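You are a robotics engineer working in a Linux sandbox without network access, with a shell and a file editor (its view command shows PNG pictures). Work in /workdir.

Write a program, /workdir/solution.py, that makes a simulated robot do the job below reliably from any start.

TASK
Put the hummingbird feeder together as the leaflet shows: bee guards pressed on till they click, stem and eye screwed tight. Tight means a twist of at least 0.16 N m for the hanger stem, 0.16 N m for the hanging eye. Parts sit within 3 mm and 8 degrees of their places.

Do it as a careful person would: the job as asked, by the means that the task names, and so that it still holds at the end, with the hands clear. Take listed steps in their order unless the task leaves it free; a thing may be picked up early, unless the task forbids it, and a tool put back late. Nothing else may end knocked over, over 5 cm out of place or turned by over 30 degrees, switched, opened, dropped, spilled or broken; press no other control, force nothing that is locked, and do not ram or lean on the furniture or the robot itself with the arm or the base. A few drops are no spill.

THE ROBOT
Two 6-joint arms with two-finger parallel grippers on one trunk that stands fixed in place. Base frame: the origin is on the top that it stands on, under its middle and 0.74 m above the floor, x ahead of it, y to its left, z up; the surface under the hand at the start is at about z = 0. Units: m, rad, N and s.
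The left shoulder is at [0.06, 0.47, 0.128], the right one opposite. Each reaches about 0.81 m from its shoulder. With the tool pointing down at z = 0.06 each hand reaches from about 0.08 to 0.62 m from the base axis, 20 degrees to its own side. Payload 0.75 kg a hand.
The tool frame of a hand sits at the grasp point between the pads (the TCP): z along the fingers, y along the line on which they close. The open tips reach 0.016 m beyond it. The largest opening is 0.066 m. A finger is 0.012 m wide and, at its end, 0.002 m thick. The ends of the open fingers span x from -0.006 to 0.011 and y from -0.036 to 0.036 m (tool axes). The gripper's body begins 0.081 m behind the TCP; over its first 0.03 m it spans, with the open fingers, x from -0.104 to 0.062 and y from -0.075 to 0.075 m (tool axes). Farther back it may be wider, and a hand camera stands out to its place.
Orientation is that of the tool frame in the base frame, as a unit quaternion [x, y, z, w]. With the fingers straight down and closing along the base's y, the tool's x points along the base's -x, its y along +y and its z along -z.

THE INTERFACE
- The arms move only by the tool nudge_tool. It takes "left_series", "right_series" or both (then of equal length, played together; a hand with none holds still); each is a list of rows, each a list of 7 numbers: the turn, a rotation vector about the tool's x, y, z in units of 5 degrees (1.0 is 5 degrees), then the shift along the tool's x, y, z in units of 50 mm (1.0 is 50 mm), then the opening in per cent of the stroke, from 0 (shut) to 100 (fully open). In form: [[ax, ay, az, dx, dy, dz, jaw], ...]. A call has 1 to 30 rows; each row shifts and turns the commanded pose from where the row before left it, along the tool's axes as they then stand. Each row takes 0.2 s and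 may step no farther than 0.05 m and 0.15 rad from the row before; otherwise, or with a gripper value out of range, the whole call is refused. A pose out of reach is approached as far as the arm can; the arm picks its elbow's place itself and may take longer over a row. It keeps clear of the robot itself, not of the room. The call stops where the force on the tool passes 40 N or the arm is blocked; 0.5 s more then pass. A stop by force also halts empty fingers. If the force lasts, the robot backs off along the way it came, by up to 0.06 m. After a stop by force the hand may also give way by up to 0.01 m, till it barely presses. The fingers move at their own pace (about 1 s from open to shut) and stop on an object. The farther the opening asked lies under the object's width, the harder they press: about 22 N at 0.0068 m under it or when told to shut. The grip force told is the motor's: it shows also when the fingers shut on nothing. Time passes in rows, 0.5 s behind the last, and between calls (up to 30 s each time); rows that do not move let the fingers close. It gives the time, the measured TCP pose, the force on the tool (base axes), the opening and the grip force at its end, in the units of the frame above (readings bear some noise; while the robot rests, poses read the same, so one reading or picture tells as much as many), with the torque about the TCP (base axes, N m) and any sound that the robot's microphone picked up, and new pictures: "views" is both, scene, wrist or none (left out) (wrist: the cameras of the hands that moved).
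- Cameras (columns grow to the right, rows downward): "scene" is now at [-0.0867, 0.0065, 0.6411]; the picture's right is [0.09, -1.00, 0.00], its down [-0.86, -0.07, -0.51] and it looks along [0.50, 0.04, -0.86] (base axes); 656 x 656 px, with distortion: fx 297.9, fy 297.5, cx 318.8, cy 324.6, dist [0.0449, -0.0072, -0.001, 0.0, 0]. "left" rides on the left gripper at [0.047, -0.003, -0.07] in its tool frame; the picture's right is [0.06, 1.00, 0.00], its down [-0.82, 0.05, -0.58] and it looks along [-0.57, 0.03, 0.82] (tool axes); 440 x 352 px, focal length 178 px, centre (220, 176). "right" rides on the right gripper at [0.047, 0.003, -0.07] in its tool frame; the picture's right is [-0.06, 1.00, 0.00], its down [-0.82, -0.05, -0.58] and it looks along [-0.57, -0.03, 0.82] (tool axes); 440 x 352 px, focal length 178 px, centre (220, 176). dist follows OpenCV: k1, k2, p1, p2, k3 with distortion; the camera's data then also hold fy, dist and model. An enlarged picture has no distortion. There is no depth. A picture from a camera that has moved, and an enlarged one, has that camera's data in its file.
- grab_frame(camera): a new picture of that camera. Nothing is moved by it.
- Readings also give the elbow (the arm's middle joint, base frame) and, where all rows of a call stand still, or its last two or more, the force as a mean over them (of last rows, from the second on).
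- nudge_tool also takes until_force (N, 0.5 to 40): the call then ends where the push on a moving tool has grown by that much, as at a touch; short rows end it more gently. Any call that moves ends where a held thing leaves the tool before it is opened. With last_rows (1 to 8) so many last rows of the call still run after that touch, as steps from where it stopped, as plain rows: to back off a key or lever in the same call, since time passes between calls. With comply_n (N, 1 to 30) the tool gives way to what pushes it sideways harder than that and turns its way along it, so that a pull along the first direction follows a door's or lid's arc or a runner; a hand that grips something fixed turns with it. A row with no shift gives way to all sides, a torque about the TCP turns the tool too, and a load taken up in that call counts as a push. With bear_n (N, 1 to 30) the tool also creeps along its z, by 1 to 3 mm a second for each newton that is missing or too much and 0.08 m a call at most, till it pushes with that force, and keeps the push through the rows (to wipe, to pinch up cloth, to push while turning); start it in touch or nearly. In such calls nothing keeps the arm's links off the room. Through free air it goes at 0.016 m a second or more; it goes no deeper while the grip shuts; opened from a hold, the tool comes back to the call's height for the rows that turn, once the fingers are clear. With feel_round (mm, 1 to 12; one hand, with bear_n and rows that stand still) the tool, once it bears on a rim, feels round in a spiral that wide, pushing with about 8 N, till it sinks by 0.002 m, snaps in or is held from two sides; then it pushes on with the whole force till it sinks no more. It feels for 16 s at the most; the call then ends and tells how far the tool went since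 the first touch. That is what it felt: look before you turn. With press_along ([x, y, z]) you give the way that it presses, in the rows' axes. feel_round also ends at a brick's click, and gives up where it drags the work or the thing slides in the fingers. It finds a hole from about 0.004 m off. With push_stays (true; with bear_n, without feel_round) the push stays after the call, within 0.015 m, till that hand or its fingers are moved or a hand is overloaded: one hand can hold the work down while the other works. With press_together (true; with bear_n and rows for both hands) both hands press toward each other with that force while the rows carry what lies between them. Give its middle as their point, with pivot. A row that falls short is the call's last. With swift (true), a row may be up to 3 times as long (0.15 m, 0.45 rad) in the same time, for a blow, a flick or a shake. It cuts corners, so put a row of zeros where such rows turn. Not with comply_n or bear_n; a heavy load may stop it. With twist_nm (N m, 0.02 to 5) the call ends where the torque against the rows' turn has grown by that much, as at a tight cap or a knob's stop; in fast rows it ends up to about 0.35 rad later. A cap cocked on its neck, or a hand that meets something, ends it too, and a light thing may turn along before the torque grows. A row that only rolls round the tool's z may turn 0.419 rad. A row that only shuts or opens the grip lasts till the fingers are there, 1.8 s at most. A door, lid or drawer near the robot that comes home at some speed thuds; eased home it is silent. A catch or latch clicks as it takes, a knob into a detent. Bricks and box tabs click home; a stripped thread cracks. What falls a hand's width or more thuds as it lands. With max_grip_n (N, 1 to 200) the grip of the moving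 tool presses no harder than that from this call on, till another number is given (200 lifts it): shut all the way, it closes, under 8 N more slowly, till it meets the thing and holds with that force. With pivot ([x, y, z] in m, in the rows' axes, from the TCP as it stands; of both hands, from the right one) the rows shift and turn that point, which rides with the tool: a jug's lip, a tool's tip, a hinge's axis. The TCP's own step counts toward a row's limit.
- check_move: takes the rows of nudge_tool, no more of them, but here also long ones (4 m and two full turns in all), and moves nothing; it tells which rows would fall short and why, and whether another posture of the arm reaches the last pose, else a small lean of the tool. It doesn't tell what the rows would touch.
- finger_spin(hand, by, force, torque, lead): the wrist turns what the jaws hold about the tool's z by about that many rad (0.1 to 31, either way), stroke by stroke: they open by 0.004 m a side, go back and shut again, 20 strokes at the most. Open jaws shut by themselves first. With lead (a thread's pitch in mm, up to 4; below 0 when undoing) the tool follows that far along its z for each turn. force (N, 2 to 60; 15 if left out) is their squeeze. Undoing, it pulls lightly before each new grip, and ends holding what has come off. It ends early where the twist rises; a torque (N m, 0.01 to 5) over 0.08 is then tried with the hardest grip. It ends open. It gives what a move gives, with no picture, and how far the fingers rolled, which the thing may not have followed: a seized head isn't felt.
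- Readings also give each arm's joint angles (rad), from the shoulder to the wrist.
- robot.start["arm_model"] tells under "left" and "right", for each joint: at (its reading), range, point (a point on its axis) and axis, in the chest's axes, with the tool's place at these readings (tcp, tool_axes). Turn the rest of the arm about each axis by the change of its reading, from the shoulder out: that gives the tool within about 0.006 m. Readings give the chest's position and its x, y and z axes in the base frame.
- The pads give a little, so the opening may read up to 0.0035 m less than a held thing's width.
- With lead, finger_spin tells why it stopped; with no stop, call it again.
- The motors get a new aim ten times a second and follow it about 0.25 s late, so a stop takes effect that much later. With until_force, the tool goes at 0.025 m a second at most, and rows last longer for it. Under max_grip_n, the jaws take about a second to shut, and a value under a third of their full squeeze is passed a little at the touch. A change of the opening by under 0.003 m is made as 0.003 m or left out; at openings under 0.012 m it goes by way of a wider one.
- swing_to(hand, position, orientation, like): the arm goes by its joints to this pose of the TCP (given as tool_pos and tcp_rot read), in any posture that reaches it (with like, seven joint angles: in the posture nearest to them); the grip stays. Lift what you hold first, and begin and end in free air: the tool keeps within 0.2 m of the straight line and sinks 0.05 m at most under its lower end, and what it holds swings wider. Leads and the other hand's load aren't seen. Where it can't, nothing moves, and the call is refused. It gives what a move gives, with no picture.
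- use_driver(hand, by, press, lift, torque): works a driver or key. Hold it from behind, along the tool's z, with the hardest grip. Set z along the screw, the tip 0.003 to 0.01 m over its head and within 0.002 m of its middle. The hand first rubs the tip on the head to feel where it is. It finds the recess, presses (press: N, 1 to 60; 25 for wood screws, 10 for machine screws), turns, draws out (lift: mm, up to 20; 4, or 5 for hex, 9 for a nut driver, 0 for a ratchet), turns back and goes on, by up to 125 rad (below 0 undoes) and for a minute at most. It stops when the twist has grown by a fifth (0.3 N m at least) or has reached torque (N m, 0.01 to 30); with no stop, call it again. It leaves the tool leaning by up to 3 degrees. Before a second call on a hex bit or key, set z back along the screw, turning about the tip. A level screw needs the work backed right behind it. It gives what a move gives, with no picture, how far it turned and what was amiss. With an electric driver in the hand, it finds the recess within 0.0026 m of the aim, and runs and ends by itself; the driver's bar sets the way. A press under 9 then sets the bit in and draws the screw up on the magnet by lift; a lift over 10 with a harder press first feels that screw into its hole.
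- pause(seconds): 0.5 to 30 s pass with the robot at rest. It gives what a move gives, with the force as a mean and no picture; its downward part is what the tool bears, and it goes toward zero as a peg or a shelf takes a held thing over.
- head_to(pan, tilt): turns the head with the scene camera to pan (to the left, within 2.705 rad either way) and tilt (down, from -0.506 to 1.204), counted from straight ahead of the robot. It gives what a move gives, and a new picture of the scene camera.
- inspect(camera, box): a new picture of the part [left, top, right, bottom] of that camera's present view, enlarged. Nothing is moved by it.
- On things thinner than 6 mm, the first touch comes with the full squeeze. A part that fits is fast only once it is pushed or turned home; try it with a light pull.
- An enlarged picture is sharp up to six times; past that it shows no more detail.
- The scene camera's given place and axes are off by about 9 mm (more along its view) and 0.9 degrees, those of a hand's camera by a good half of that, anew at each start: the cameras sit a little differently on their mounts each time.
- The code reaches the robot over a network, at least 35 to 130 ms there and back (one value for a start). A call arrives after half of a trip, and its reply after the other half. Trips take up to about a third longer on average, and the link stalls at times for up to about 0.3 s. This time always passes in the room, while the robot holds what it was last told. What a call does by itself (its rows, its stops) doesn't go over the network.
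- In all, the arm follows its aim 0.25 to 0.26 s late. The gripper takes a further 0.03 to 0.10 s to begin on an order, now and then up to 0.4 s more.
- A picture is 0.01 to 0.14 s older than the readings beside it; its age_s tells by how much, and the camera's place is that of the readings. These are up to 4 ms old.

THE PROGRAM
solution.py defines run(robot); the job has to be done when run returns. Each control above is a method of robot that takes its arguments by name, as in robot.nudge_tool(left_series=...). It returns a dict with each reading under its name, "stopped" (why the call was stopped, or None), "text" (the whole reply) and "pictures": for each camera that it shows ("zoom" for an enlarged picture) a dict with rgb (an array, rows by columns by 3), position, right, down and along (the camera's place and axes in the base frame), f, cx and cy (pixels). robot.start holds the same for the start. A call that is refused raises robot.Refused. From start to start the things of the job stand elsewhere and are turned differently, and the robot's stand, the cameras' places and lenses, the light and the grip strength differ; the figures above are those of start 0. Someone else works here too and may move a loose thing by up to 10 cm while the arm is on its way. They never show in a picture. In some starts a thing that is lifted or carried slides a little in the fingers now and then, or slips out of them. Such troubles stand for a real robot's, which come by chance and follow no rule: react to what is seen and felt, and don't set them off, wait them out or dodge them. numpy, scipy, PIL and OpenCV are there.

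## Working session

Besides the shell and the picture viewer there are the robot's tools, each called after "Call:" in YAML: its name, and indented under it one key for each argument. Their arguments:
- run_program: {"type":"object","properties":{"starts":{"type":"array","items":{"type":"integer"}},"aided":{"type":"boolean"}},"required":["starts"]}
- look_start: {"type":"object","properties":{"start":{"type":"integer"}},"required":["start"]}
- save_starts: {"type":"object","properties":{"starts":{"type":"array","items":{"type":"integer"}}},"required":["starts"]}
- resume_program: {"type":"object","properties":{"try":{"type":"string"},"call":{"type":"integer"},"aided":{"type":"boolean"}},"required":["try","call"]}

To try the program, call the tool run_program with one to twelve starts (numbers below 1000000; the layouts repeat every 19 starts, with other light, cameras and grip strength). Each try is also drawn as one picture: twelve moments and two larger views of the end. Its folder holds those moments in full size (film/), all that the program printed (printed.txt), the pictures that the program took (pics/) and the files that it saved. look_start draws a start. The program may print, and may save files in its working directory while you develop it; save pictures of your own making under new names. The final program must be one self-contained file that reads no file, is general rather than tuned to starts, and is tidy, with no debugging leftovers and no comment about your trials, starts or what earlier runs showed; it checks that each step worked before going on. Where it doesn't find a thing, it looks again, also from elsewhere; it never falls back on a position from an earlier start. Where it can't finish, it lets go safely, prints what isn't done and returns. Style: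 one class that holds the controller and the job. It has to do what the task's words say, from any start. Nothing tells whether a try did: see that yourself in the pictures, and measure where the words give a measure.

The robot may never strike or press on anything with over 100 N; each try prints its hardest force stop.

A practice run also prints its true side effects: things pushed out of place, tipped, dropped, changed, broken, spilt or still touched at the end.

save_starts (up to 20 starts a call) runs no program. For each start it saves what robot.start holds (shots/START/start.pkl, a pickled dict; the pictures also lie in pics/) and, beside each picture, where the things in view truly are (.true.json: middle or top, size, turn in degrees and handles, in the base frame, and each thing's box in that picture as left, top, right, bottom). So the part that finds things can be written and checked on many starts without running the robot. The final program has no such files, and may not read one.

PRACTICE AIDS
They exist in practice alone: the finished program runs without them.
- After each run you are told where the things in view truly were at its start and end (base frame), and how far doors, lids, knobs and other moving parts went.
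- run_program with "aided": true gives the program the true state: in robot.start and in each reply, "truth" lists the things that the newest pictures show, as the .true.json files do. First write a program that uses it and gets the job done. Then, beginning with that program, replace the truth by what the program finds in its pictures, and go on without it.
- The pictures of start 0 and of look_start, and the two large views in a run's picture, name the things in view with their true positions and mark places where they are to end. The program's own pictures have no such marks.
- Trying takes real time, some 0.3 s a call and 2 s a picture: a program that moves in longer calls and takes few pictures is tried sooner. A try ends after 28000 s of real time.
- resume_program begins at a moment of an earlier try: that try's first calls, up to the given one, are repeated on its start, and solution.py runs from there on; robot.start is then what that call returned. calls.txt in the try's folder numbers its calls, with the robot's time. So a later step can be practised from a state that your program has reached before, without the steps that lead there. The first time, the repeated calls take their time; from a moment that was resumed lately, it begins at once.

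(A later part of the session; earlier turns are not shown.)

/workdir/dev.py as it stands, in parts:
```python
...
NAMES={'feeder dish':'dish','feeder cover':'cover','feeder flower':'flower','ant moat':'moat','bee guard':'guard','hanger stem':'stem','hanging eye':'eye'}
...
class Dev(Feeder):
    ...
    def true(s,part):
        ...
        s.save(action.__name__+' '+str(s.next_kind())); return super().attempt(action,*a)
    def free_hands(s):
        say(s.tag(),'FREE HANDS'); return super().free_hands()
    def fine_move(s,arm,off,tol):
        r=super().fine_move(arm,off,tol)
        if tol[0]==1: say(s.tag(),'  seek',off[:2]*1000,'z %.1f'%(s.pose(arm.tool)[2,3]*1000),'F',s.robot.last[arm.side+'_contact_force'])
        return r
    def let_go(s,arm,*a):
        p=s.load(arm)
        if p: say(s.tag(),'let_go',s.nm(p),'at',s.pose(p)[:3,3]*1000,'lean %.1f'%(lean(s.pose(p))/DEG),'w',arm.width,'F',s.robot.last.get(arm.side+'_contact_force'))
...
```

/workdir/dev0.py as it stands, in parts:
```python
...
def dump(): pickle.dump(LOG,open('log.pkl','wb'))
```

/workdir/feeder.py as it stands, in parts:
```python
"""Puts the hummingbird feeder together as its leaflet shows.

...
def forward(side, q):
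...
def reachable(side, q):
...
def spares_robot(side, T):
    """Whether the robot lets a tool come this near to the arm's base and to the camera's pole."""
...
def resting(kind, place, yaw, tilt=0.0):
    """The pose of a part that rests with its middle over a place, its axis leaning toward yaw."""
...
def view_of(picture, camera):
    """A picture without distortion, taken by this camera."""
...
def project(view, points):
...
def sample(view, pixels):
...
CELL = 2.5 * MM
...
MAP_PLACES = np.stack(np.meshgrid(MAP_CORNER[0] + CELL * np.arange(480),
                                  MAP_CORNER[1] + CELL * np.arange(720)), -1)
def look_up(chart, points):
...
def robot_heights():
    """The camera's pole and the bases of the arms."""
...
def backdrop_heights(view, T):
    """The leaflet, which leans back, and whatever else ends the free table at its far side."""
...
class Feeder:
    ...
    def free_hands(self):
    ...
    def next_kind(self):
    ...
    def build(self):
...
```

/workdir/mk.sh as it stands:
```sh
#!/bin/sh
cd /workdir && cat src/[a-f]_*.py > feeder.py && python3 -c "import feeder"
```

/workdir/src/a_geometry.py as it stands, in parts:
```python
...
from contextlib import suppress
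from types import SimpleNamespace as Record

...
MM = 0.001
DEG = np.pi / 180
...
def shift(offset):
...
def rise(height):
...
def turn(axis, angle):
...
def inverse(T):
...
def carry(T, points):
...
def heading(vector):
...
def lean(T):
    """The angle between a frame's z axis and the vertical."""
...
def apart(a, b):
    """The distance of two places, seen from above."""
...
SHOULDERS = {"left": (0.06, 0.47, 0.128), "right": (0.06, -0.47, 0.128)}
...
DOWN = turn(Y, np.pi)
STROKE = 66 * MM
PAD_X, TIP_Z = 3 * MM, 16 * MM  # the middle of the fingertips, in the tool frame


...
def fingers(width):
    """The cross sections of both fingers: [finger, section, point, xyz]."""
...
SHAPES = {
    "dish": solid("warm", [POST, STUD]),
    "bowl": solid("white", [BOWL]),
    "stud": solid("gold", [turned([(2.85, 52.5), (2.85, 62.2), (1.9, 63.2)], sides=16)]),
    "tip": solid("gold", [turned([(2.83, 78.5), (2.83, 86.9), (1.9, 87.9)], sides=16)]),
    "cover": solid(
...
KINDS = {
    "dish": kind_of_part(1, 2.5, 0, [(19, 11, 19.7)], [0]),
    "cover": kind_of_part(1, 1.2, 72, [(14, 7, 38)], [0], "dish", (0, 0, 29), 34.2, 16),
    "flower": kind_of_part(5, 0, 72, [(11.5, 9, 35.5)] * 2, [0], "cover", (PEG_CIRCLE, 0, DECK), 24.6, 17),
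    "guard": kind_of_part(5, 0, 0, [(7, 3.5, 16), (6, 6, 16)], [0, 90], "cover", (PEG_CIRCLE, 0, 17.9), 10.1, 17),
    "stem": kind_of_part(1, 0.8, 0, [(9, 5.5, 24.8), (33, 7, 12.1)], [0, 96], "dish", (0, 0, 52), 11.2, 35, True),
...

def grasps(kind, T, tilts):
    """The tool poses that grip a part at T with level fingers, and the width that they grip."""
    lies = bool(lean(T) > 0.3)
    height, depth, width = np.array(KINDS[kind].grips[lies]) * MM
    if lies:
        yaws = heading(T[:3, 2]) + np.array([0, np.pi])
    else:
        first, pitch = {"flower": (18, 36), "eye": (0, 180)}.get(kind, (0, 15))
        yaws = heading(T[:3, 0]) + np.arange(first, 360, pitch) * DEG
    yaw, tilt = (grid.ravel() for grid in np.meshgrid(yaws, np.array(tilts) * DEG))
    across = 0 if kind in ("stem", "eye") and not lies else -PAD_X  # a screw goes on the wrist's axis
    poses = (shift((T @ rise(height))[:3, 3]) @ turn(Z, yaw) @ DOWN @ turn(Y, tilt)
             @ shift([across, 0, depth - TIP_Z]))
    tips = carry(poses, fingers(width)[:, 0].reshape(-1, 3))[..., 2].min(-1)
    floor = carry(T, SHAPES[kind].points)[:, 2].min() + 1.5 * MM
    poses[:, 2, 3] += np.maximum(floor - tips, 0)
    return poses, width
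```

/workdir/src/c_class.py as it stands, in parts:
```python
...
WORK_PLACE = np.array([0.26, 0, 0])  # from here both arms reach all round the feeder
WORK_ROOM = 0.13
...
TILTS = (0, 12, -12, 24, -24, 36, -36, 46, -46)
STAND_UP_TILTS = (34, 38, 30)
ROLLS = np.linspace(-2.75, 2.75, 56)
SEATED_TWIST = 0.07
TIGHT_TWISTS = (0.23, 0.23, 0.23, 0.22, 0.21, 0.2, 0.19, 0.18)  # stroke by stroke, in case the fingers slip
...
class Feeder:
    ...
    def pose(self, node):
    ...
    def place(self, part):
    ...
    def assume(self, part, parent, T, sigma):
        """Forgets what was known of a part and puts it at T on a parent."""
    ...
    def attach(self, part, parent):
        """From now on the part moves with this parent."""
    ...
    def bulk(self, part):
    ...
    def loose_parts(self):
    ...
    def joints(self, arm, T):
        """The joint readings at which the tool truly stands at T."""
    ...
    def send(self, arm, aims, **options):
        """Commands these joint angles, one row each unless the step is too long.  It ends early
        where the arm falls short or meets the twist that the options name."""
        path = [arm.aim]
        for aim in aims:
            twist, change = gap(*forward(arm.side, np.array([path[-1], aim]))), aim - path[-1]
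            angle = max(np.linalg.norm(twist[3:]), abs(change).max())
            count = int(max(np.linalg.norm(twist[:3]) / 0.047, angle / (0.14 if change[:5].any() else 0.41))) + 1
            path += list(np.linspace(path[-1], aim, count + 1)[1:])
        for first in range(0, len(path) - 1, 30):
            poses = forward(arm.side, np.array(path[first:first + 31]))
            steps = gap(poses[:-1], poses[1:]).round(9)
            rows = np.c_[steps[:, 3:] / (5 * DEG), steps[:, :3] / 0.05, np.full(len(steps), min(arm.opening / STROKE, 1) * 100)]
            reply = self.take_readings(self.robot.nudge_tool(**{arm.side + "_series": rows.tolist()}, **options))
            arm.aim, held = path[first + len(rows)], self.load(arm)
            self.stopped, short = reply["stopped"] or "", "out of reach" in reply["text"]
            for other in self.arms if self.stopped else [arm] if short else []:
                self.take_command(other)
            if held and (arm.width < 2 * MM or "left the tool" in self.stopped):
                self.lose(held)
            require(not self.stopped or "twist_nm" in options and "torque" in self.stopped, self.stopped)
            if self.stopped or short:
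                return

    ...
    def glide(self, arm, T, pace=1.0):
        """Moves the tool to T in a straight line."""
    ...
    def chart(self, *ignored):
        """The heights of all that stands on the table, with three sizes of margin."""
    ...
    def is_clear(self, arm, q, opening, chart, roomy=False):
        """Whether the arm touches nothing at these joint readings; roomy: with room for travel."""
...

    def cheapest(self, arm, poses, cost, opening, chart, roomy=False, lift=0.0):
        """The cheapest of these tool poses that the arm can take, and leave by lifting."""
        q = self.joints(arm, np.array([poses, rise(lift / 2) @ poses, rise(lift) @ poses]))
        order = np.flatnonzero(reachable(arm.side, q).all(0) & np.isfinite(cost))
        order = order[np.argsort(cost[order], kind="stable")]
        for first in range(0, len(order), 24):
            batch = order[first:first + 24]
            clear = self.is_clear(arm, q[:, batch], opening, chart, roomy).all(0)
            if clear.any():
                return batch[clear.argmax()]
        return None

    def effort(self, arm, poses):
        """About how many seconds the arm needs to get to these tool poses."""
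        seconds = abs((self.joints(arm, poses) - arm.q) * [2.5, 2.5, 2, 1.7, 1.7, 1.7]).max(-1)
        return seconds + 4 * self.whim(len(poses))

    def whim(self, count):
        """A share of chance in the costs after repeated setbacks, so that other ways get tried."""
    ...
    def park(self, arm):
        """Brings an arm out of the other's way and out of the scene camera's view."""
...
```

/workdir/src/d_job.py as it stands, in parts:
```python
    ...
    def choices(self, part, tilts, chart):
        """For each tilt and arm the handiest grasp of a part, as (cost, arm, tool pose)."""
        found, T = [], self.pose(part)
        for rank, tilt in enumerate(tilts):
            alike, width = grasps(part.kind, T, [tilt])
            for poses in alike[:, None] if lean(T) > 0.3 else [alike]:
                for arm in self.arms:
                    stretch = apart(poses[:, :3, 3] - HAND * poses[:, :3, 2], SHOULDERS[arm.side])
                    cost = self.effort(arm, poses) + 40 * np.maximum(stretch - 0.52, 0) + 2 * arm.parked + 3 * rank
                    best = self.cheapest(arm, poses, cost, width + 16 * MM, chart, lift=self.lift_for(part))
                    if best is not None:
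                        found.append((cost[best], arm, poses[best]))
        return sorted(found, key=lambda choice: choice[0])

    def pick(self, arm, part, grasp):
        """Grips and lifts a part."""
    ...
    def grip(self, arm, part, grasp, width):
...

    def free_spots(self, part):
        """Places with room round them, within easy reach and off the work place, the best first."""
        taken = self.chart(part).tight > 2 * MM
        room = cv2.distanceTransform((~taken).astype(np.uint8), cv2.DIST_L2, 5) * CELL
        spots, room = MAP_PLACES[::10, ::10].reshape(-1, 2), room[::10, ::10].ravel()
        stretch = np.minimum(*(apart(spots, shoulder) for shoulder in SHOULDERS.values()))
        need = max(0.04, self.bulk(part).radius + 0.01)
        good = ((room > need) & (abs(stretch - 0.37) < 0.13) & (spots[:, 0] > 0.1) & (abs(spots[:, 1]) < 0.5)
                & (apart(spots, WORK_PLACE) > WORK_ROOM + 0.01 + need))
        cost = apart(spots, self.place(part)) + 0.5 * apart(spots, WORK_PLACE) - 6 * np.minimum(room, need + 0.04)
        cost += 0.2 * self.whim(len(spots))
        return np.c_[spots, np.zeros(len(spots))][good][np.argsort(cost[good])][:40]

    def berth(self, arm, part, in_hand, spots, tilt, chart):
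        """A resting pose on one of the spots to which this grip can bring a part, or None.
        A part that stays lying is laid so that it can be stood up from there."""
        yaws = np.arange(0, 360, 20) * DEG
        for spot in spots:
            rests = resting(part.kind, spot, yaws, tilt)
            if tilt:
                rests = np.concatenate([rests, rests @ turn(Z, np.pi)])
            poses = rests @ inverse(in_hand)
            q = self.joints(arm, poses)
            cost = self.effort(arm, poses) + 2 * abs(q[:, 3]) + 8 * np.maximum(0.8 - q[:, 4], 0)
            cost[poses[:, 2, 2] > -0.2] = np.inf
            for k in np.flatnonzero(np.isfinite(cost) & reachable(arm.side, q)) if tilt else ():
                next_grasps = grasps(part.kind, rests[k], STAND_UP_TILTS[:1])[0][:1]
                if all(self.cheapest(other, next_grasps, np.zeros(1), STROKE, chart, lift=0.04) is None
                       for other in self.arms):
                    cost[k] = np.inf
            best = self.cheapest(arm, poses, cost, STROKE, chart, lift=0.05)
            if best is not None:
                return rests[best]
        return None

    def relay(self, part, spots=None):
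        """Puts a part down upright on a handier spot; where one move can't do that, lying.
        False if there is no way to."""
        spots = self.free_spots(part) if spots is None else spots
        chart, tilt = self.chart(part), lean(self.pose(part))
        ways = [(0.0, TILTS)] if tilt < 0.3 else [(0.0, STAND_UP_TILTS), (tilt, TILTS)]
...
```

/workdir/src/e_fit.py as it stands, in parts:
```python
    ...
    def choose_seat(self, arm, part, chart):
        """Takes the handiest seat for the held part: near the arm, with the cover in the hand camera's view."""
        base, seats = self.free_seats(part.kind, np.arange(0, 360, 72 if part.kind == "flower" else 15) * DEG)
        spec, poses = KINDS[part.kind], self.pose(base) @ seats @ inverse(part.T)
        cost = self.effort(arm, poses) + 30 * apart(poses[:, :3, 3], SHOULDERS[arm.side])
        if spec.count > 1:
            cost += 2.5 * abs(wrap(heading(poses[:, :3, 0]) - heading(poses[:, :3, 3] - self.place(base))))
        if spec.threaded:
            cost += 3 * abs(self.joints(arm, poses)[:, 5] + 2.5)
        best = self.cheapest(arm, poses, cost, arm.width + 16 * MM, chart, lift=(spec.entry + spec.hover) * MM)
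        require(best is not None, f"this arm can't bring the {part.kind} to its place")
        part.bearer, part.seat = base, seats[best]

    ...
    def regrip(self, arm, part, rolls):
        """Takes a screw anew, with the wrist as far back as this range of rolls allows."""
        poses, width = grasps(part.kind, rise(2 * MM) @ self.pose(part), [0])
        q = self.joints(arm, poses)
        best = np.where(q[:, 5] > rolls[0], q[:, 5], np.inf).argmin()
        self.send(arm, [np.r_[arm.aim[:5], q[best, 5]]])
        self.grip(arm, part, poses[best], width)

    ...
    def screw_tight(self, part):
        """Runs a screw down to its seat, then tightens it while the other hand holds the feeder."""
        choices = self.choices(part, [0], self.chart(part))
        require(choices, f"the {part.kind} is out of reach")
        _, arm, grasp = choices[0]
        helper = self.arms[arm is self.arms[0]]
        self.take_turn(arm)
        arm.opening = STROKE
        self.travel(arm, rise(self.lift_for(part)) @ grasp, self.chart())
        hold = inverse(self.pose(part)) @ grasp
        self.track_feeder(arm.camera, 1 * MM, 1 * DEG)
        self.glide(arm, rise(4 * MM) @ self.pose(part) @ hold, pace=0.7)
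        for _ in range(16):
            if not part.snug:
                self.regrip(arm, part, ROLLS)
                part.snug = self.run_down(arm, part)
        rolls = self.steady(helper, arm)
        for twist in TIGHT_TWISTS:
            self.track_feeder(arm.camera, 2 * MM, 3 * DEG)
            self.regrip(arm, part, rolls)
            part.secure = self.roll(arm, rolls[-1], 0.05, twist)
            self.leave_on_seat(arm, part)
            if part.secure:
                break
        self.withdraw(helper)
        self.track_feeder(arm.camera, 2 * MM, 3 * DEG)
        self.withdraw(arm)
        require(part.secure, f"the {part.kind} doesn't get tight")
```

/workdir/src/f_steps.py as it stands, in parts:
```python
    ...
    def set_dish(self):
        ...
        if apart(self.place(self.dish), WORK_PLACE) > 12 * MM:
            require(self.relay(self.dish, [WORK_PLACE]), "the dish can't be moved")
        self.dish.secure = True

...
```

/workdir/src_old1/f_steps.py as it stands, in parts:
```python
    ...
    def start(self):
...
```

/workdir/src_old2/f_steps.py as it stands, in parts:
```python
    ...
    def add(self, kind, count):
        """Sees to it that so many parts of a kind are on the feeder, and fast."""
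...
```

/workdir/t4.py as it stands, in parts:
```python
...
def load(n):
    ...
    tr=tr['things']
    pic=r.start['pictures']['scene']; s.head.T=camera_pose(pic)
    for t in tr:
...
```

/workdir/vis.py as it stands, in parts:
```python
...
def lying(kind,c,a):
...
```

```bash
cd /workdir && python3 - <<'E'
def sub(path, old, new, count=1):
    s=open(path).read()
    assert old in s, (path, old[:60])
    open(path,'w').write(s.replace(old,new,count))
A='src/a_geometry.py'; D='src/d_job.py'; C='src/c_class.py'
s=open(A).read()
s=s[:s.index('def grasps(')]+'''def grasps(kind, T, tilt=0, skew=0):
    """The tool poses that grip a part at T, and the width that they grip.  tilt: about the line on which
    the fingers close.  skew: about the axis of the round piece by which a lying part is taken."""
    lies = bool(lean(T) > 0.3)
    height, depth, width = np.array(KINDS[kind].grips[lies]) * MM
    if lies:
        yaws = heading(T[:3, 2]) + np.array([0, np.pi])
    else:
        first, pitch = {"flower": (18, 36), "eye": (0, 180)}.get(kind, (0, 15))
        yaws = heading(T[:3, 0]) + np.arange(first, 360, pitch) * DEG
    across = 0 if KINDS[kind].threaded and not lies else -PAD_X  # a screw goes on the wrist's axis
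    poses = (shift((T @ rise(height))[:3, 3]) @ turn(Z, yaws) @ turn(Z if kind == "eye" else X, skew * DEG)
             @ DOWN @ turn(Y, tilt * DEG) @ shift([across, 0, depth - TIP_Z]))
    tips = carry(poses, fingers(width + PLAY)[:, 0].reshape(-1, 3))[..., 2].min(-1)
    floor = carry(T, SHAPES[kind].points)[:, 2].min() + 1.5 * MM
    poses[:, 2, 3] += np.maximum(floor - tips, 0)
    return poses, width
'''
s=s.replace("STROKE = 66 * MM\n","STROKE = 66 * MM\nPLAY = 16 * MM  # how much wider than a part the fingers open\n")
open(A,'w').write(s)
for f in (D,'src/e_fit.py'):
    s=open(f).read()
    s=s.replace("width + 16 * MM","width + PLAY").replace("self.pose(part), [0])","self.pose(part))")
    open(f,'w').write(s)
sub(D,'''        for rank, tilt in enumerate(tilts):
            alike, width = grasps(part.kind, T, [tilt])
            for poses in alike[:, None] if lean(T) > 0.3 else [alike]:
''','''        for rank, (skew, tilt) in enumerate(product(SKEWS if lean(T) > 0.3 else [0], tilts)):
            alike, width = grasps(part.kind, T, tilt, skew)
            for poses in alike[:, None] if lean(T) > 0.3 else [alike]:
''')
sub(D,"STAND_UP_TILTS[:1])[0][:1]","STAND_UP_TILTS[0])[0][:1]")
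sub(D,'''                rests = np.concatenate([rests, rests @ turn(Z, np.pi)])
''','''                spins = np.r_[0, 180] if part.kind == "eye" else np.r_[SKEWS, np.add(SKEWS, 180)]
                rests = (rests[:, None] @ turn(Z, spins * DEG)).reshape(-1, 4, 4)
''')
sub(C,"STAND_UP_TILTS = (34, 38, 30)\n","STAND_UP_TILTS = (34, 38, 30)\nSKEWS = (0, 11, -11, 22, -22)\n")
sub(A,"from types import","from itertools import product\nfrom types import")
E
./mk.sh; cat > t5.py <<'E'
from t4 import *
s=load(13); p=s.stem; T=s.pose(p); print(heading(T[:3,2])/DEG)
ch=s.chart(p)
for skew in SKEWS:
    ok=[]
    for t in TILTS:
        poses,w=grasps('stem',T,t,skew)
        for a in s.arms:
            for k in range(2):
                if s.cheapest(a,poses[k:k+1],np.zeros(1),w+PLAY,ch,lift=0.04) is not None: ok.append((a.side[0],k,t,round((inverse(poses[k])@T@rise(0.033))[2,3]*1000,1)))
    print(skew,ok)
E
python3 t5.py
```

```text
-100.0
0 []
11 [('l', 0, -24, np.float64(10.8)), ('l', 0, -36, np.float64(10.7)), ('l', 0, -46, np.float64(10.4))]
-11 [('l', 1, 24, np.float64(10.8)), ('l', 1, 36, np.float64(10.7))]
22 [('l', 0, 0, np.float64(11.9)), ('l', 0, -12, np.float64(12.6)), ('l', 0, -24, np.float64(12.8)), ('l', 0, -36, np.float64(12.5)), ('l', 0, -46, np.float64(11.9))]
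-22 [('l', 1, 0, np.float64(11.9)), ('l', 1, 12, np.float64(12.6)), ('l', 1, 24, np.float64(12.8)), ('l', 1, 36, np.float64(12.5))]
```

```bash
cd /workdir && cat > t6.py <<'E'
"""Planning only: a perfect robot."""
from t4 import *
import t4
class Dry(Feeder):
    def send(s,arm,aims,**o):
        arm.aim=aims[-1]; s.stopped='torque' if 'twist_nm' in o else ''
        if not s.load(arm): arm.width=min(arm.opening,STROKE)
    def follow(s,arm,goals):
        goals=np.array(goals); 
        ok=reachable(arm.side,goals)&spares_robot(arm.side,forward(arm.side,goals))
        if not ok.all(): s.log.append('!limit')
        arm.q=goals[-1]; s.send(arm,[arm.q])
    def take_command(s,arm): pass
    def picture(s,*a,**k): return None
    def observe(s,*a,**k): return True
    def track_feeder(s,*a): return 0
    def looks_seated(s,*a): return True
    def survey(s):
        for a in s.arms: s.park(a)
    def look_around(s,a): pass
    def push(s,arm,f): s.sounds.append('snap')
    def grip(s,arm,part,grasp,width):
        s.glide(arm,grasp); s.attach(part,arm.tool); arm.width=width; arm.opening=0
    def put_down(s,arm,part,rest):
        s.log.append(f'{part.kind}{arm.side[0]}'+('_' if lean(rest)>0.3 else '')); super().put_down(arm,part,rest)
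    def roll(s,arm,end,stride,twist):
        arm.q=np.r_[arm.q[:5],end]; arm.aim=arm.q; return True
    def steady(s,h,a):
        r=super().steady(h,a); s.log.append('rolls%.1f'%(r[-1]-r[0])); return r
t4.Feeder=Dry
import builtins
for n in map(int,sys.argv[1].split(',')):
    s=t4.load(n%19); s.log=[]; t=time.process_time()
    pic=s.robot.start['pictures']['scene']; s.fixed_heights=np.maximum(s.fixed_heights,backdrop_heights(view_of(pic,s.scene),s.pose(s.scene)))
    rng=np.random.default_rng(n)
    for p in s.parts:
        if not p.known: s.assume(p,None,resting(p.kind,np.array([0.3,-0.3,0]),0.0),np.zeros(6)); s.log.append('?')
    if n>=19:
        for p in rng.choice(s.parts,4,replace=False):
            for _ in range(30):
                a=rng.uniform(0,6.3); T=shift(rng.uniform(0.04,0.1)*np.array([np.cos(a),np.sin(a),0]))@shift(p.T[:3,3])@turn(Z,rng.uniform(-1,1))@shift(-p.T[:3,3])@p.T
                if (look_up(s.chart(p).wide,carry(T,s.bulk(p).points))<0.0065).all(): p.T=T; break
    F.print=lambda *a: s.log.append('['+' '.join(map(str,a))+' @%s]'%s.next_kind()) if 'together' not in a[0] else None
    s.build()
    print(n,'%.0fs'%(time.process_time()-t),' '.join(s.log),flush=True)
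E
(python3 t6.py 0,1,2,3,4,5,6,7,8,9 > o1.txt 2>&1 &) ; python3 t6.py 10,11,12,13,14,15,16,17,18 > o2.txt 2>&1; sleep 20; cat o1.txt o2.txt | cut -c1-600
```

```text
0 17s dishl flowerr flowerr flowerr flowerr flowerr flowerr flowerr [Setback: no flower can be gripped @flower] flowerr flowerr flowerr flowerr flowerr flowerr [Setback: no flower can be gripped @flower] flowerr flowerr flowerr flowerr [Setback: no stem can be gripped @stem] [Setback: no stem can be gripped @stem] [Setback: no stem can be gripped @stem] [Setback: no stem can be gripped @stem] [Setback: no stem can be gripped @stem] [Setback: no stem can be gripped @stem] [Giving up: too many setbacks @stem] [Not done: stem, moat, eye @stem]
1 4s flowerl guardl moatr eyer_ [Setback: the dish can't be moved @cover] [Setback: the dish can't be moved @cover] [Setback: the dish can't be moved @cover] [Setback: the dish can't be moved @cover] [Setback: the dish can't be moved @cover] [Setback: the dish can't be moved @cover] [Giving up: too many setbacks @cover] [Not done: dish, cover, flower, flower, flower, flower, flower, guard, guard, guard, guard, guard, stem, moat, eye @cover]
2 12s flowerl guardl guardr dishl flowerr steml !limit rolls1.2 !limit eyel rolls5.5 !limit
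3 29s flowerl guardl guardl dishl [Setback: there is no free way @cover] coverl [Setback: there is no free way @cover] coverl flowerr flowerr flowerr flowerr flowerr flowerr flowerr [Setback: no flower can be gripped @flower] flowerr flowerr flowerr flowerr flowerr flowerr [Setback: no flower can be gripped @flower] flowerr flowerr flowerr flowerr flowerr flowerr [Setback: no flower can be gripped @flower] flowerr flowerr flowerr guardr guardr guardr guardr guardr guardr [Setback: no guard can be gripped @guard] guardr guardr guardr guardr guardr guardr [Setback: no guard can be gripped @guard
4 10s guardr guardr moatl dishl flowerl [Setback: no stem can be gripped @stem] [Setback: no stem can be gripped @stem] [Setback: no stem can be gripped @stem] [Setback: no stem can be gripped @stem] [Setback: no stem can be gripped @stem] [Setback: no stem can be gripped @stem] [Giving up: too many setbacks @stem] [Not done: stem, moat, eye @stem]
5 31s flowerl guardr guardr guardl eyel_ dishl flowerr flowerr flowerr flowerr flowerr flowerr [Setback: no flower can be gripped @flower] flowerr flowerr flowerr flowerr flowerr flowerr [Setback: no flower can be gripped @flower] flowerr flowerr flowerl flowerl flowerl flowerl flowerl flowerl [Setback: no flower can be gripped @flower] flowerl flowerl flowerl flowerl flowerl flowerl [Setback: no flower can be gripped @flower] flowerl flowerl flowerl flowerl flowerl flowerl [Setback: no flower can be gripped @flower] flowerl flowerl flowerl guardr guardr guardr guardr guardr guardr [Setback: n
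6 31s flowerl flowerr flowerr dishl guardl guardl guardl guardl guardl guardl [Setback: no guard can be gripped @guard] guardl guardl guardl guardl guardl guardl [Setback: no guard can be gripped @guard] guardl guardl guardl guardl guardl guardl [Setback: no guard can be gripped @guard] guardl guardl guardl guardl guardl guardl [Setback: no guard can be gripped @guard] guardl guardl guardl steml_ steml steml steml steml steml [Setback: no stem can be gripped @stem] steml steml steml steml steml steml [Setback: no stem can be gripped @stem] steml steml steml steml steml steml [Setback: no stem 
7 23s flowerr flowerr guardl guardl dishl flowerr steml_ steml !limit [Setback: there is no free way @stem] rolls1.9 !limit moatl moatl moatl moatl moatl moatl [Setback: no moat can be gripped @moat] moatl moatl moatl moatl moatl moatl [Setback: no moat can be gripped @moat] moatl moatl eyer rolls5.5 !limit
8 12s moatl dishl stemr [Setback: there is no free way @stem] !limit rolls1.1 !limit eyel_ eyel rolls5.5
10 38s guardr stemr_ eyer_ dishl flowerr flowerr flowerr flowerr flowerr flowerr [Setback: no flower can be gripped @flower] flowerr flowerr flowerr flowerr flowerr flowerr [Setback: no flower can be gripped @flower] flowerr flowerr stemr !limit rolls1.1 !limit moatr moatr moatr moatr moatr moatr [Setback: no moat can be gripped @moat] moatr moatr moatr moatr moatr moatr [Setback: no moat can be gripped @moat] moatr moatr moatr eyer_ eyer_ eyer_ eyer_ eyer_ eyer_ [Setback: no eye can be gripped @eye] eyer_ eyer_ eyer_ eyer_ eyer_ eyer_ [Setback: no eye can be gripped @eye] eyer_ eyer !limit ro
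11 13s flowerl guardl dishr guardr steml_ steml !limit rolls1.1 !limit eyer_ eyer !limit rolls5.5 !limit
12 13s guardr dishr flowerr flowerl stemr !limit rolls1.1 !limit eyer rolls5.5 !limit
13 16s flowerr flowerr guardr dishl guardr guardr guardr guardr guardr guardr [Setback: no guard can be gripped @guard] guardr guardr guardr guardr guardr guardr [Setback: no guard can be gripped @guard] guardr guardr guardr guardr guardl [Setback: no stem can be gripped @stem] [Setback: no stem can be gripped @stem] [Setback: no stem can be gripped @stem] [Setback: no stem can be gripped @stem] [Setback: no stem can be gripped @stem] [Setback: no stem can be gripped @stem] [Giving up: too many setbacks @stem] [Not done: stem, moat, eye @stem]
14 19s flowerr moatr dishl moatr flowerr guardr guardr steml_ steml !limit rolls1.1 !limit moatr moatr moatr moatr moatr moatr [Setback: no moat can be gripped @moat] moatr moatr moatr moatr moatr moatr [Setback: no moat can be gripped @moat] moatr moatr eyel_ eyel rolls5.5 !limit
15 13s flowerl flowerl guardr dishl [Setback: there is no free way @cover] coverl steml_ steml !limit [Setback: there is no free way @stem] [Setback: there is no free way @stem] [Setback: there is no free way @stem] [Setback: there is no free way @stem] [Setback: there is no free way @stem] [Setback: there is no free way @stem] [Giving up: too many setbacks @stem] [Not done: stem, moat, eye @stem]
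16 4s flowerl stemr [Setback: there is no free way @cover] dishl [Setback: no cover can be gripped @cover] [Setback: no cover can be gripped @cover] [Setback: no cover can be gripped @cover] [Setback: no cover can be gripped @cover] [Setback: no cover can be gripped @cover] [Giving up: too many setbacks @cover] [Not done: cover, flower, flower, flower, flower, flower, guard, guard, guard, guard, guard, stem, moat, eye @cover]
17 17s flowerl guardr guardr dishr flowerr flowerr flowerr flowerr flowerr flowerr [Setback: no flower can be gripped @flower] flowerr flowerr flowerr flowerr flowerr flowerr [Setback: no flower can be gripped @flower] flowerr flowerr flowerr guardl steml !limit rolls1.1 !limit [Setback: no eye can be gripped @eye] [Setback: no eye can be gripped @eye] [Setback: no eye can be gripped @eye] [Setback: no eye can be gripped @eye] [Setback: no eye can be gripped @eye] [Setback: no eye can be gripped @eye] [Giving up: too many setbacks @eye] [Not done: eye @eye]
18 9s flowerr guardr dishl [Setback: no guard can be gripped @guard] [Setback: no guard can be gripped @guard] [Setback: no guard can be gripped @guard] [Setback: no guard can be gripped @guard] [Setback: no guard can be gripped @guard] [Setback: no guard can be gripped @guard] [Giving up: too many setbacks @guard] [Not done: guard, stem, moat, eye @guard]
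```

```bash
cd /workdir && python3 - <<'E'
def sub(path, old, new, count=1):
    s=open(path).read()
    assert old in s, (path, old[:60])
    open(path,'w').write(s.replace(old,new,count))
D='src/d_job.py'; C='src/c_class.py'
s=open(C).read()
a=s.index('    def cheapest('); b=s.index('    def effort(')
s=s[:a]+'''    def feasible(self, arm, poses, cost, opening, chart, roomy=False, lift=0.0):
        """Which of these tool poses the arm can take, and leave by lifting, the cheapest first."""
        q = self.joints(arm, np.array([poses, rise(lift / 2) @ poses, rise(lift) @ poses]))
        order = np.flatnonzero(reachable(arm.side, q).all(0) & np.isfinite(cost))
        order = order[np.argsort(cost[order], kind="stable")]
        for first in range(0, len(order), 24):
            batch = order[first:first + 24]
            yield from batch[self.is_clear(arm, q[:, batch], opening, chart, roomy).all(0)]

    def cheapest(self, *arguments, **options):
        return next(self.feasible(*arguments, **options), None)

'''+s[b:]
open(C,'w').write(s)
s=open(D).read()
a=s.index('    def free_spots('); b=s.index('    def put_down(')
s=s[:a]+'''    def free_spots(self, part):
        """Places with room round them, within easy reach and off the work place, and their costs."""
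        taken = self.chart(part).tight > 2 * MM
        room = cv2.distanceTransform((~taken).astype(np.uint8), cv2.DIST_L2, 5) * CELL
        spots, room = MAP_PLACES[::10, ::10].reshape(-1, 2), room[::10, ::10].ravel()
        reach = np.c_[spots[:, 0], abs(spots[:, 1])] - SHOULDERS["left"][:2]
        stretch, bearing = np.linalg.norm(reach, axis=1), heading(reach)
        need = max(0.04, self.bulk(part).radius + 0.01)
        good = ((room > need) & (abs(stretch - 0.38) < 0.14) & (bearing > -66 * DEG) & (abs(spots[:, 1]) < 0.52)
                & (apart(spots, WORK_PLACE) > WORK_ROOM + 0.01 + need) & (reach[:, 0] > 0))
        cost = (apart(spots, self.place(part)) + 0.5 * apart(spots, WORK_PLACE) + 0.2 * self.whim(len(spots))
                - 6 * np.minimum(room, need + 0.04))
        return np.c_[spots, np.zeros(len(spots))][good], 20 * cost[good]

    def is_handy(self, part, rest, chart):
        """Whether a part that rests so can be taken from straight above or, lying, be stood up."""
        poses, width = grasps(part.kind, rest, STAND_UP_TILTS[0] if lean(rest) > 0.3 else 0)
        poses = poses[:1] if lean(rest) > 0.3 else poses
        return any(self.cheapest(arm, poses, np.zeros(len(poses)), width + 2 * PLAY, chart, lift=0.07) is not None
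                   for arm in self.arms)

    def berth(self, arm, part, in_hand, places, tilt, chart):
        """A handy resting pose on one of the places to which this grip can bring a part, or None."""
        spots, spot_costs = places
        rests = resting(part.kind, np.zeros(3), np.arange(0, 360, 20) * DEG, tilt)
        if tilt:  # a lying part stays on the side that the grip has down
            spins = np.r_[0, 180] if part.kind == "eye" else np.r_[SKEWS, np.add(SKEWS, 180)]
            rests = (rests[:, None] @ turn(Z, spins * DEG))
            level = (rests[0] @ inverse(in_hand))[:, 2]
            rests = rests[:, (abs(level[:, 1]) + level[:, 2]).argmin()]
        cost = np.repeat(spot_costs, len(rests))
        rests = (shift(spots)[:, None] @ rests).reshape(-1, 4, 4)
        poses = rests @ inverse(in_hand)
        q = self.joints(arm, poses)
        cost = cost + self.effort(arm, poses) + 2 * abs(q[:, 3]) + 8 * np.maximum(0.8 - q[:, 4], 0)
        cost[poses[:, 2, 2] > -0.2] = np.inf
        found = islice(self.feasible(arm, poses, cost, STROKE, chart, lift=0.05), 200)
        return next((rests[k] for k in found if self.is_handy(part, rests[k], chart)), None)

    def relay(self, part, places=None):
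        """Puts a part down upright on a handier spot; where one move can't do that, lying.
        False if there is no way to."""
        places = places or self.free_spots(part)
        chart, tilt = self.chart(part), lean(self.pose(part))
        ways = [(0.0, TILTS)] if tilt < 0.3 else [(0.0, STAND_UP_TILTS), (tilt, TILTS)]
        for goal, tilts in ways:
            for _, arm, grasp in self.choices(part, tilts, chart):
                rest = self.berth(arm, part, inverse(grasp) @ self.pose(part), places, goal, chart)
                if rest is not None:
                    self.pick(arm, part, grasp)
                    self.put_down(arm, part, rest)
                    return True
        return False

'''+s[b:]
open(D,'w').write(s)
sub('src/a_geometry.py','import product','import islice, product')
sub('src/f_steps.py','self.relay(self.dish, [WORK_PLACE])','self.relay(self.dish, (WORK_PLACE[None], np.zeros(1)))')
sub('t6.py',"s.log.append('!limit')","s.log.append('!limit'+str([f.name for f in traceback.extract_stack()[-5:-1]])+str(np.round(goals[~ok][0],2)))")
sub('t6.py',"    s.build()","    F.TRIES=2; s.build()")
E
./mk.sh; cat > dry.sh <<'E'
#!/bin/sh
cd /workdir; python3 t6.py $1 > o1.txt 2>&1 & python3 t6.py $2 > o2.txt 2>&1; wait; cat o1.txt o2.txt | sed 's/\[Giving up.*//' | cut -c1-${3:-500}
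E
chmod +x dry.sh; ./dry.sh 0,1,2,3,4,5,6,7,8,9 10,11,12,13,14,15,16,17,18
```

```text
0 12s dishl flowerr flowerr [Setback: no stem can be gripped @stem] [Setback: no stem can be gripped @stem] 
1 7s flowerl guardl moatr eyer_ [Setback: the dish can't be moved @cover] [Setback: the dish can't be moved @cover] 
2 16s flowerl guardl guardr dishl flowerr steml !limit['regrip', 'grip', 'glide', 'drive'][-1.17  0.6   1.2  -0.    1.34  2.97] rolls1.2 !limit['regrip', 'grip', 'glide', 'drive'][-1.17  0.6   1.2  -0.    1.34  2.99] eyel !limit['regrip', 'grip', 'glide', 'drive'][-1.17  0.56  1.    0.    1.58 -2.93] rolls5.5
3 5s flowerl guardl guardl dishl [Setback: there is no free way @cover] coverl [Setback: there is no free way @cover] 
4 10s guardr guardr moatl dishl flowerl [Setback: no stem can be gripped @stem] [Setback: no stem can be gripped @stem] 
5 14s flowerl guardr guardr guardl eyel_ dishl flowerr guardr steml !limit['regrip', 'grip', 'glide', 'drive'][-1.17  0.6   1.2  -0.    1.34  2.97] rolls1.1 !limit['regrip', 'grip', 'glide', 'drive'][-1.17  0.6   1.2  -0.    1.34  2.99] eyel rolls5.5
6 15s flowerl flowerl flowerr dishl guardl steml_ steml !limit['regrip', 'grip', 'glide', 'drive'][-1.17  0.6   1.2  -0.    1.34  2.97] rolls1.1 !limit['regrip', 'grip', 'glide', 'drive'][-1.17  0.6   1.2  -0.    1.34  2.99] eyel rolls5.5 !limit['regrip', 'grip', 'glide', 'drive'][-1.17  0.56  1.    0.    1.58 -2.93]
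7 15s flowerr flowerr guardl guardl dishl flowerr steml_ steml !limit['regrip', 'grip', 'glide', 'drive'][-1.17  0.6   1.2  -0.    1.34  2.97] [Setback: there is no free way @stem] rolls1.9 !limit['regrip', 'grip', 'glide', 'drive'][ 1.17  0.6   1.2   0.    1.34 -2.99] moatl eyer rolls5.5 !limit['regrip', 'grip', 'glide', 'drive'][ 1.17  0.56  1.    0.    1.58 -2.93]
8 11s moatl dishl stemr !limit['regrip', 'grip', 'glide', 'drive'][ 1.17  0.6   1.2  -0.    1.34  2.97] rolls1.2 eyel_ eyel !limit['regrip', 'grip', 'glide', 'drive'][-1.17  0.56  1.    0.    1.58 -2.93] rolls5.5 !limit['regrip', 'grip', 'glide', 'drive'][-1.17  0.56  1.    0.    1.58 -2.93]
9 12s flowerl !limit['put_down', 'put_down', 'glide', 'drive'][-0.65  0.55  1.51 -0.06  1.28  2.9 ] dishl steml !limit['regrip', 'grip', 'glide', 'drive'][-1.17  0.6   1.2  -0.    1.34  2.97] rolls1.1 !limit['regrip', 'grip', 'glide', 'drive'][-1.17  0.6   1.2  -0.    1.34  2.99] moatr eyel !limit['regrip', 'grip', 'glide', 'drive'][-1.17  0.56  1.    0.    1.58 -2.93] rolls5.5 !limit['regrip', 'grip', 'glide', 'drive'][-1.17  0.56  1.   -0.    1.58 -2.93]
10 17s guardr stemr_ eyer_ dishl flowerr stemr !limit['regrip', 'grip', 'glide', 'drive'][ 1.17  0.6   1.2  -0.    1.34  2.97] rolls1.1 !limit['regrip', 'grip', 'glide', 'drive'][1.17 0.6  1.2  0.   1.34 2.99] moatr eyer_ eyer !limit['regrip', 'grip', 'glide', 'drive'][ 1.17  0.56  1.    0.    1.58 -2.93] rolls5.5 !limit['regrip', 'grip', 'glide', 'drive'][ 1.17  0.56  1.    0.    1.58 -2.93]
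11 16s flowerl guardl dishr guardr steml_ steml !limit['regrip', 'grip', 'glide', 'drive'][-1.17  0.6   1.2  -0.    1.34  2.97] rolls1.1 !limit['regrip', 'grip', 'glide', 'drive'][-1.17  0.6   1.2  -0.    1.34  2.99] eyer_ eyer rolls5.5 !limit['regrip', 'grip', 'glide', 'drive'][ 1.17  0.56  1.    0.    1.58 -2.93]
12 13s guardr dishr flowerr flowerl stemr !limit['regrip', 'grip', 'glide', 'drive'][1.17 0.6  1.2  0.   1.34 2.97] rolls1.1 !limit['regrip', 'grip', 'glide', 'drive'][1.17 0.6  1.2  0.   1.34 2.99] eyer rolls5.5 !limit['regrip', 'grip', 'glide', 'drive'][ 1.17  0.56  1.    0.    1.58 -2.93]
13 9s flowerr flowerr guardr dishl guardr guardr [Setback: no stem can be gripped @stem] [Setback: no stem can be gripped @stem] 
14 15s flowerr moatr dishl flowerr guardr guardr steml_ steml !limit['regrip', 'grip', 'glide', 'drive'][-1.17  0.6   1.2  -0.    1.34  2.97] rolls1.1 !limit['regrip', 'grip', 'glide', 'drive'][-1.17  0.6   1.2  -0.    1.34  2.99] eyel_ eyel !limit['regrip', 'grip', 'glide', 'drive'][-1.17  0.56  1.   -0.    1.58 -2.93] rolls5.5 !limit['regrip', 'grip', 'glide', 'drive'][-1.17  0.56  1.    0.    1.58 -2.93]
15 12s flowerl flowerl guardr dishl [Setback: there is no free way @cover] coverl steml_ steml !limit['regrip', 'grip', 'glide', 'drive'][-1.17  0.6   1.2  -0.    1.34  2.97] [Setback: there is no free way @stem] [Setback: there is no free way @stem] 
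16 3s flowerl [Setback: there is no free way @cover] [Setback: there is no free way @cover] 
17 11s flowerl guardr guardr dishr flowerr guardl steml !limit['regrip', 'grip', 'glide', 'drive'][-1.17  0.6   1.2  -0.    1.34  2.97] rolls1.1 [Setback: no eye can be gripped @eye] [Setback: no eye can be gripped @eye] 
18 8s flowerr guardr dishl [Setback: no guard can be gripped @guard] [Setback: no guard can be gripped @guard] 
```

```bash
cd /workdir && python3 - <<'E'
s=open('t6.py').read()
s=s.replace("        if not s.load(arm): arm.width","        if abs(aims[-1][5]-arm.q[5])>0.1: arm.q=np.r_[arm.q[:5],aims[-1][5]]\n        if not s.load(arm): arm.width")
s=s.replace("t4.Feeder=Dry","""    def free_hands(s):
        if s.setbacks==1 and not getattr(s,'dumped',0): s.dumped=1; pickle.dump(s.__dict__|{'robot':None},open(f'scratch/dry{s.n}.pkl','wb'))
        super().free_hands()
    def travel(s,arm,T,chart):
        s.last_travel=(arm,T,chart); super().travel(arm,T,chart)
def state(n):
    s=Dry.__new__(Dry); s.__dict__.update(pickle.load(open(f'scratch/dry{n}.pkl','rb'))); return s
t4.Feeder=Dry""")
s=s.replace("for n in map(int,sys.argv[1].split(',')):","for n in map(int,sys.argv[1].split(',')) if __name__=='__main__' else ():")
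s=s.replace("s.log=[];","s.log=[]; s.n=n;")
open('t6.py','w').write(s)
E
./dry.sh 0,1,3,4,7 13,15,16,17,18 100 >/dev/null; cat > t7.py <<'E'
from t6 import *
for n,kind in ((0,'stem'),(1,'dish'),(4,'stem'),(13,'stem'),(17,'eye'),(18,'guard')):
    s=state(n); s.setbacks=0
    for p in s.loose_parts():
        if p.kind!=kind: continue
        ch=s.chart(p); c=s.choices(p,TILTS,ch)
        print(n,kind,np.round(s.place(p)*1000),'axis',round(heading(s.pose(p)[:3,2])/DEG),'front',MAP_PLACES[0,(s.fixed_heights[int((s.place(p)[1]+0.9)/CELL),150:]>0).argmax()+150,0],'choices',[(a.side[0],round(180-lean(g)/DEG)) for _,a,g in c][:8],'spots',len(s.free_spots(p)[0]))
        f=s.fixed_heights; s.fixed_heights=robot_heights(); print('    without backdrop',[(a.side[0],round(180-lean(g)/DEG)) for _,a,g in s.choices(p,TILTS,s.chart(p))][:8]); s.fixed_heights=f
for n in (3,7,15,16):
    s=state(n); arm,T,ch=s.last_travel; q=s.joints(arm,T); h=s.load(arm)
    print(n,arm.side,h.kind if h else None,'from',np.round(s.pose(arm.tool)[:3,3]*1000),arm.q,'clear',s.is_clear(arm,arm.q,arm.width,ch),s.is_clear(arm,arm.q,arm.width,ch,True),'to',np.round(T[:3,3]*1000),q,reachable(arm.side,q),s.is_clear(arm,q,arm.width,ch),s.is_clear(arm,q,arm.width,ch,True))
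E
python3 t7.py
```

```text
0 stem [604. 112.  10.] axis 145 front 0.8374999999999999 choices [] spots 278
    without backdrop [('l', 24), ('l', 36), ('l', 46), ('l', 26), ('l', 37), ('l', 47), ('l', 26), ('l', 37)]
1 dish [484.  37.  33.] axis 0 front 0.44250000000000006 choices [] spots 34
    without backdrop [('l', 12), ('l', 12), ('l', 24), ('r', 36), ('l', 24), ('l', 36), ('r', 36), ('l', 36)]
4 stem [568. 226.  10.] axis 150 front 0.5925 choices [] spots 198
    without backdrop [('l', 0), ('l', 12), ('l', 24), ('l', 36), ('l', 11), ('l', 16), ('l', 26), ('l', 26)]
13 stem [585.  76.  10.] axis -100 front 0.625 choices [] spots 290
    without backdrop [('l', 26), ('l', 37), ('l', 47), ('l', 26), ('l', 37), ('l', 22), ('l', 25), ('l', 32)]
17 eye [559. 139.   8.] axis 104 front 0.56 choices [] spots 341
    without backdrop [('l', 12), ('l', 12), ('l', 24), ('l', 24), ('l', 36), ('l', 36), ('l', 46), ('l', 12)]
18 guard [86. -2.  8.] axis 0 front 0.6200000000000001 choices [] spots 306
    without backdrop []
3 left cover from [447. 440.  63.] [-0.08  0.22  1.85 -0.    1.07  1.48] clear True False to [200. 138. 102.] [-1.17  0.09  1.9  -0.    1.16  2.67] True True True
7 right None from [ 280. -470.  250.] [ 0.   -0.46  1.94  0.    1.66  0.  ] clear True True to [376. -59.  97.] [0.64 0.9  0.83 0.82 1.82 1.15] True False False
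15 left cover from [288. 453.  63.] [-0.07 -0.26  2.43  0.    0.97 -0.2 ] clear True False to [205. 137. 102.] [-1.16  0.09  1.89  0.    1.16 -1.68] True True True
16 left None from [447. 198.  68.] [-0.61  0.47  1.43  0.    1.23  1.66] clear True True to [280. 470. 250.] [ 0.   -0.46  1.94  0.    1.66  0.  ] True True True
```

```bash
cd /workdir && cat > t8.py <<'E'
from t4 import *
ims=[]
for n in range(19):
    tr=json.load(open(f'shots/{n}/pics/000_scene.true.json'))['things']
    print(n,[(t['centre'],t['size'],t['yaw'],t['tilt']) for t in tr if t['name'] not in NAMES])
for n in (0,1,4,13,17,18):
    s=load(n); pic=s.robot.start['pictures']['scene']; v=view_of(pic,s.scene); T=s.pose(s.scene)
    places=np.concatenate([MAP_PLACES,np.zeros_like(MAP_PLACES[...,:1])],-1)
    rgb=sample(v,project(v,carry(inverse(T),places))).clip(0,255).astype(np.uint8); h=backdrop_heights(v,T)
    e=cv2.morphologyEx((h>0).astype(np.uint8),cv2.MORPH_GRADIENT,np.ones((2,2),np.uint8))>0; rgb[e]=(255,0,255)
    ims.append(np.rot90(rgb[100:620,100:])[:, ::-1])
cv2.imwrite('v/a.png',np.vstack([np.hstack(ims[:3]),np.hstack(ims[3:])])[...,::-1])
E
python3 t8.py
```

```text
0 [([0.652, -0.274, 0.133], [0.42, 0.193, 0.265], -89.0, 0)]
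1 [([0.704, -0.09, 0.133], [0.42, 0.193, 0.265], -91.0, 0)]
2 [([0.622, -0.33, 0.133], [0.42, 0.193, 0.265], -91.0, 0)]
3 [([0.623, -0.234, 0.133], [0.42, 0.193, 0.265], -85.0, 0)]
4 [([0.538, -0.256, 0.133], [0.42, 0.193, 0.265], -94.0, 0)]
5 [([0.616, -0.116, 0.133], [0.42, 0.193, 0.265], -92.0, 0)]
6 []
7 [([0.68, -0.215, 0.133], [0.42, 0.193, 0.265], -99.0, 0)]
8 [([0.66, -0.283, 0.133], [0.42, 0.193, 0.265], -97.0, 0)]
9 [([0.637, -0.178, 0.133], [0.42, 0.193, 0.265], -94.0, 0)]
10 [([0.559, -0.297, 0.133], [0.42, 0.193, 0.265], -91.0, 0)]
11 [([0.622, -0.46, 0.133], [0.42, 0.193, 0.265], -97.0, 0)]
12 [([0.651, -0.261, 0.133], [0.42, 0.193, 0.265], -96.0, 0)]
13 [([0.659, -0.186, 0.133], [0.42, 0.193, 0.265], -91.0, 0)]
14 [([0.645, -0.168, 0.133], [0.42, 0.193, 0.265], -89.0, 0)]
15 [([0.614, -0.224, 0.133], [0.42, 0.193, 0.265], -87.0, 0)]
16 [([0.654, -0.133, 0.133], [0.42, 0.193, 0.265], -92.0, 0)]
17 [([0.709, -0.199, 0.133], [0.42, 0.193, 0.265], -89.0, 0)]
18 [([0.683, -0.204, 0.133], [0.42, 0.193, 0.265], -94.0, 0)]
```

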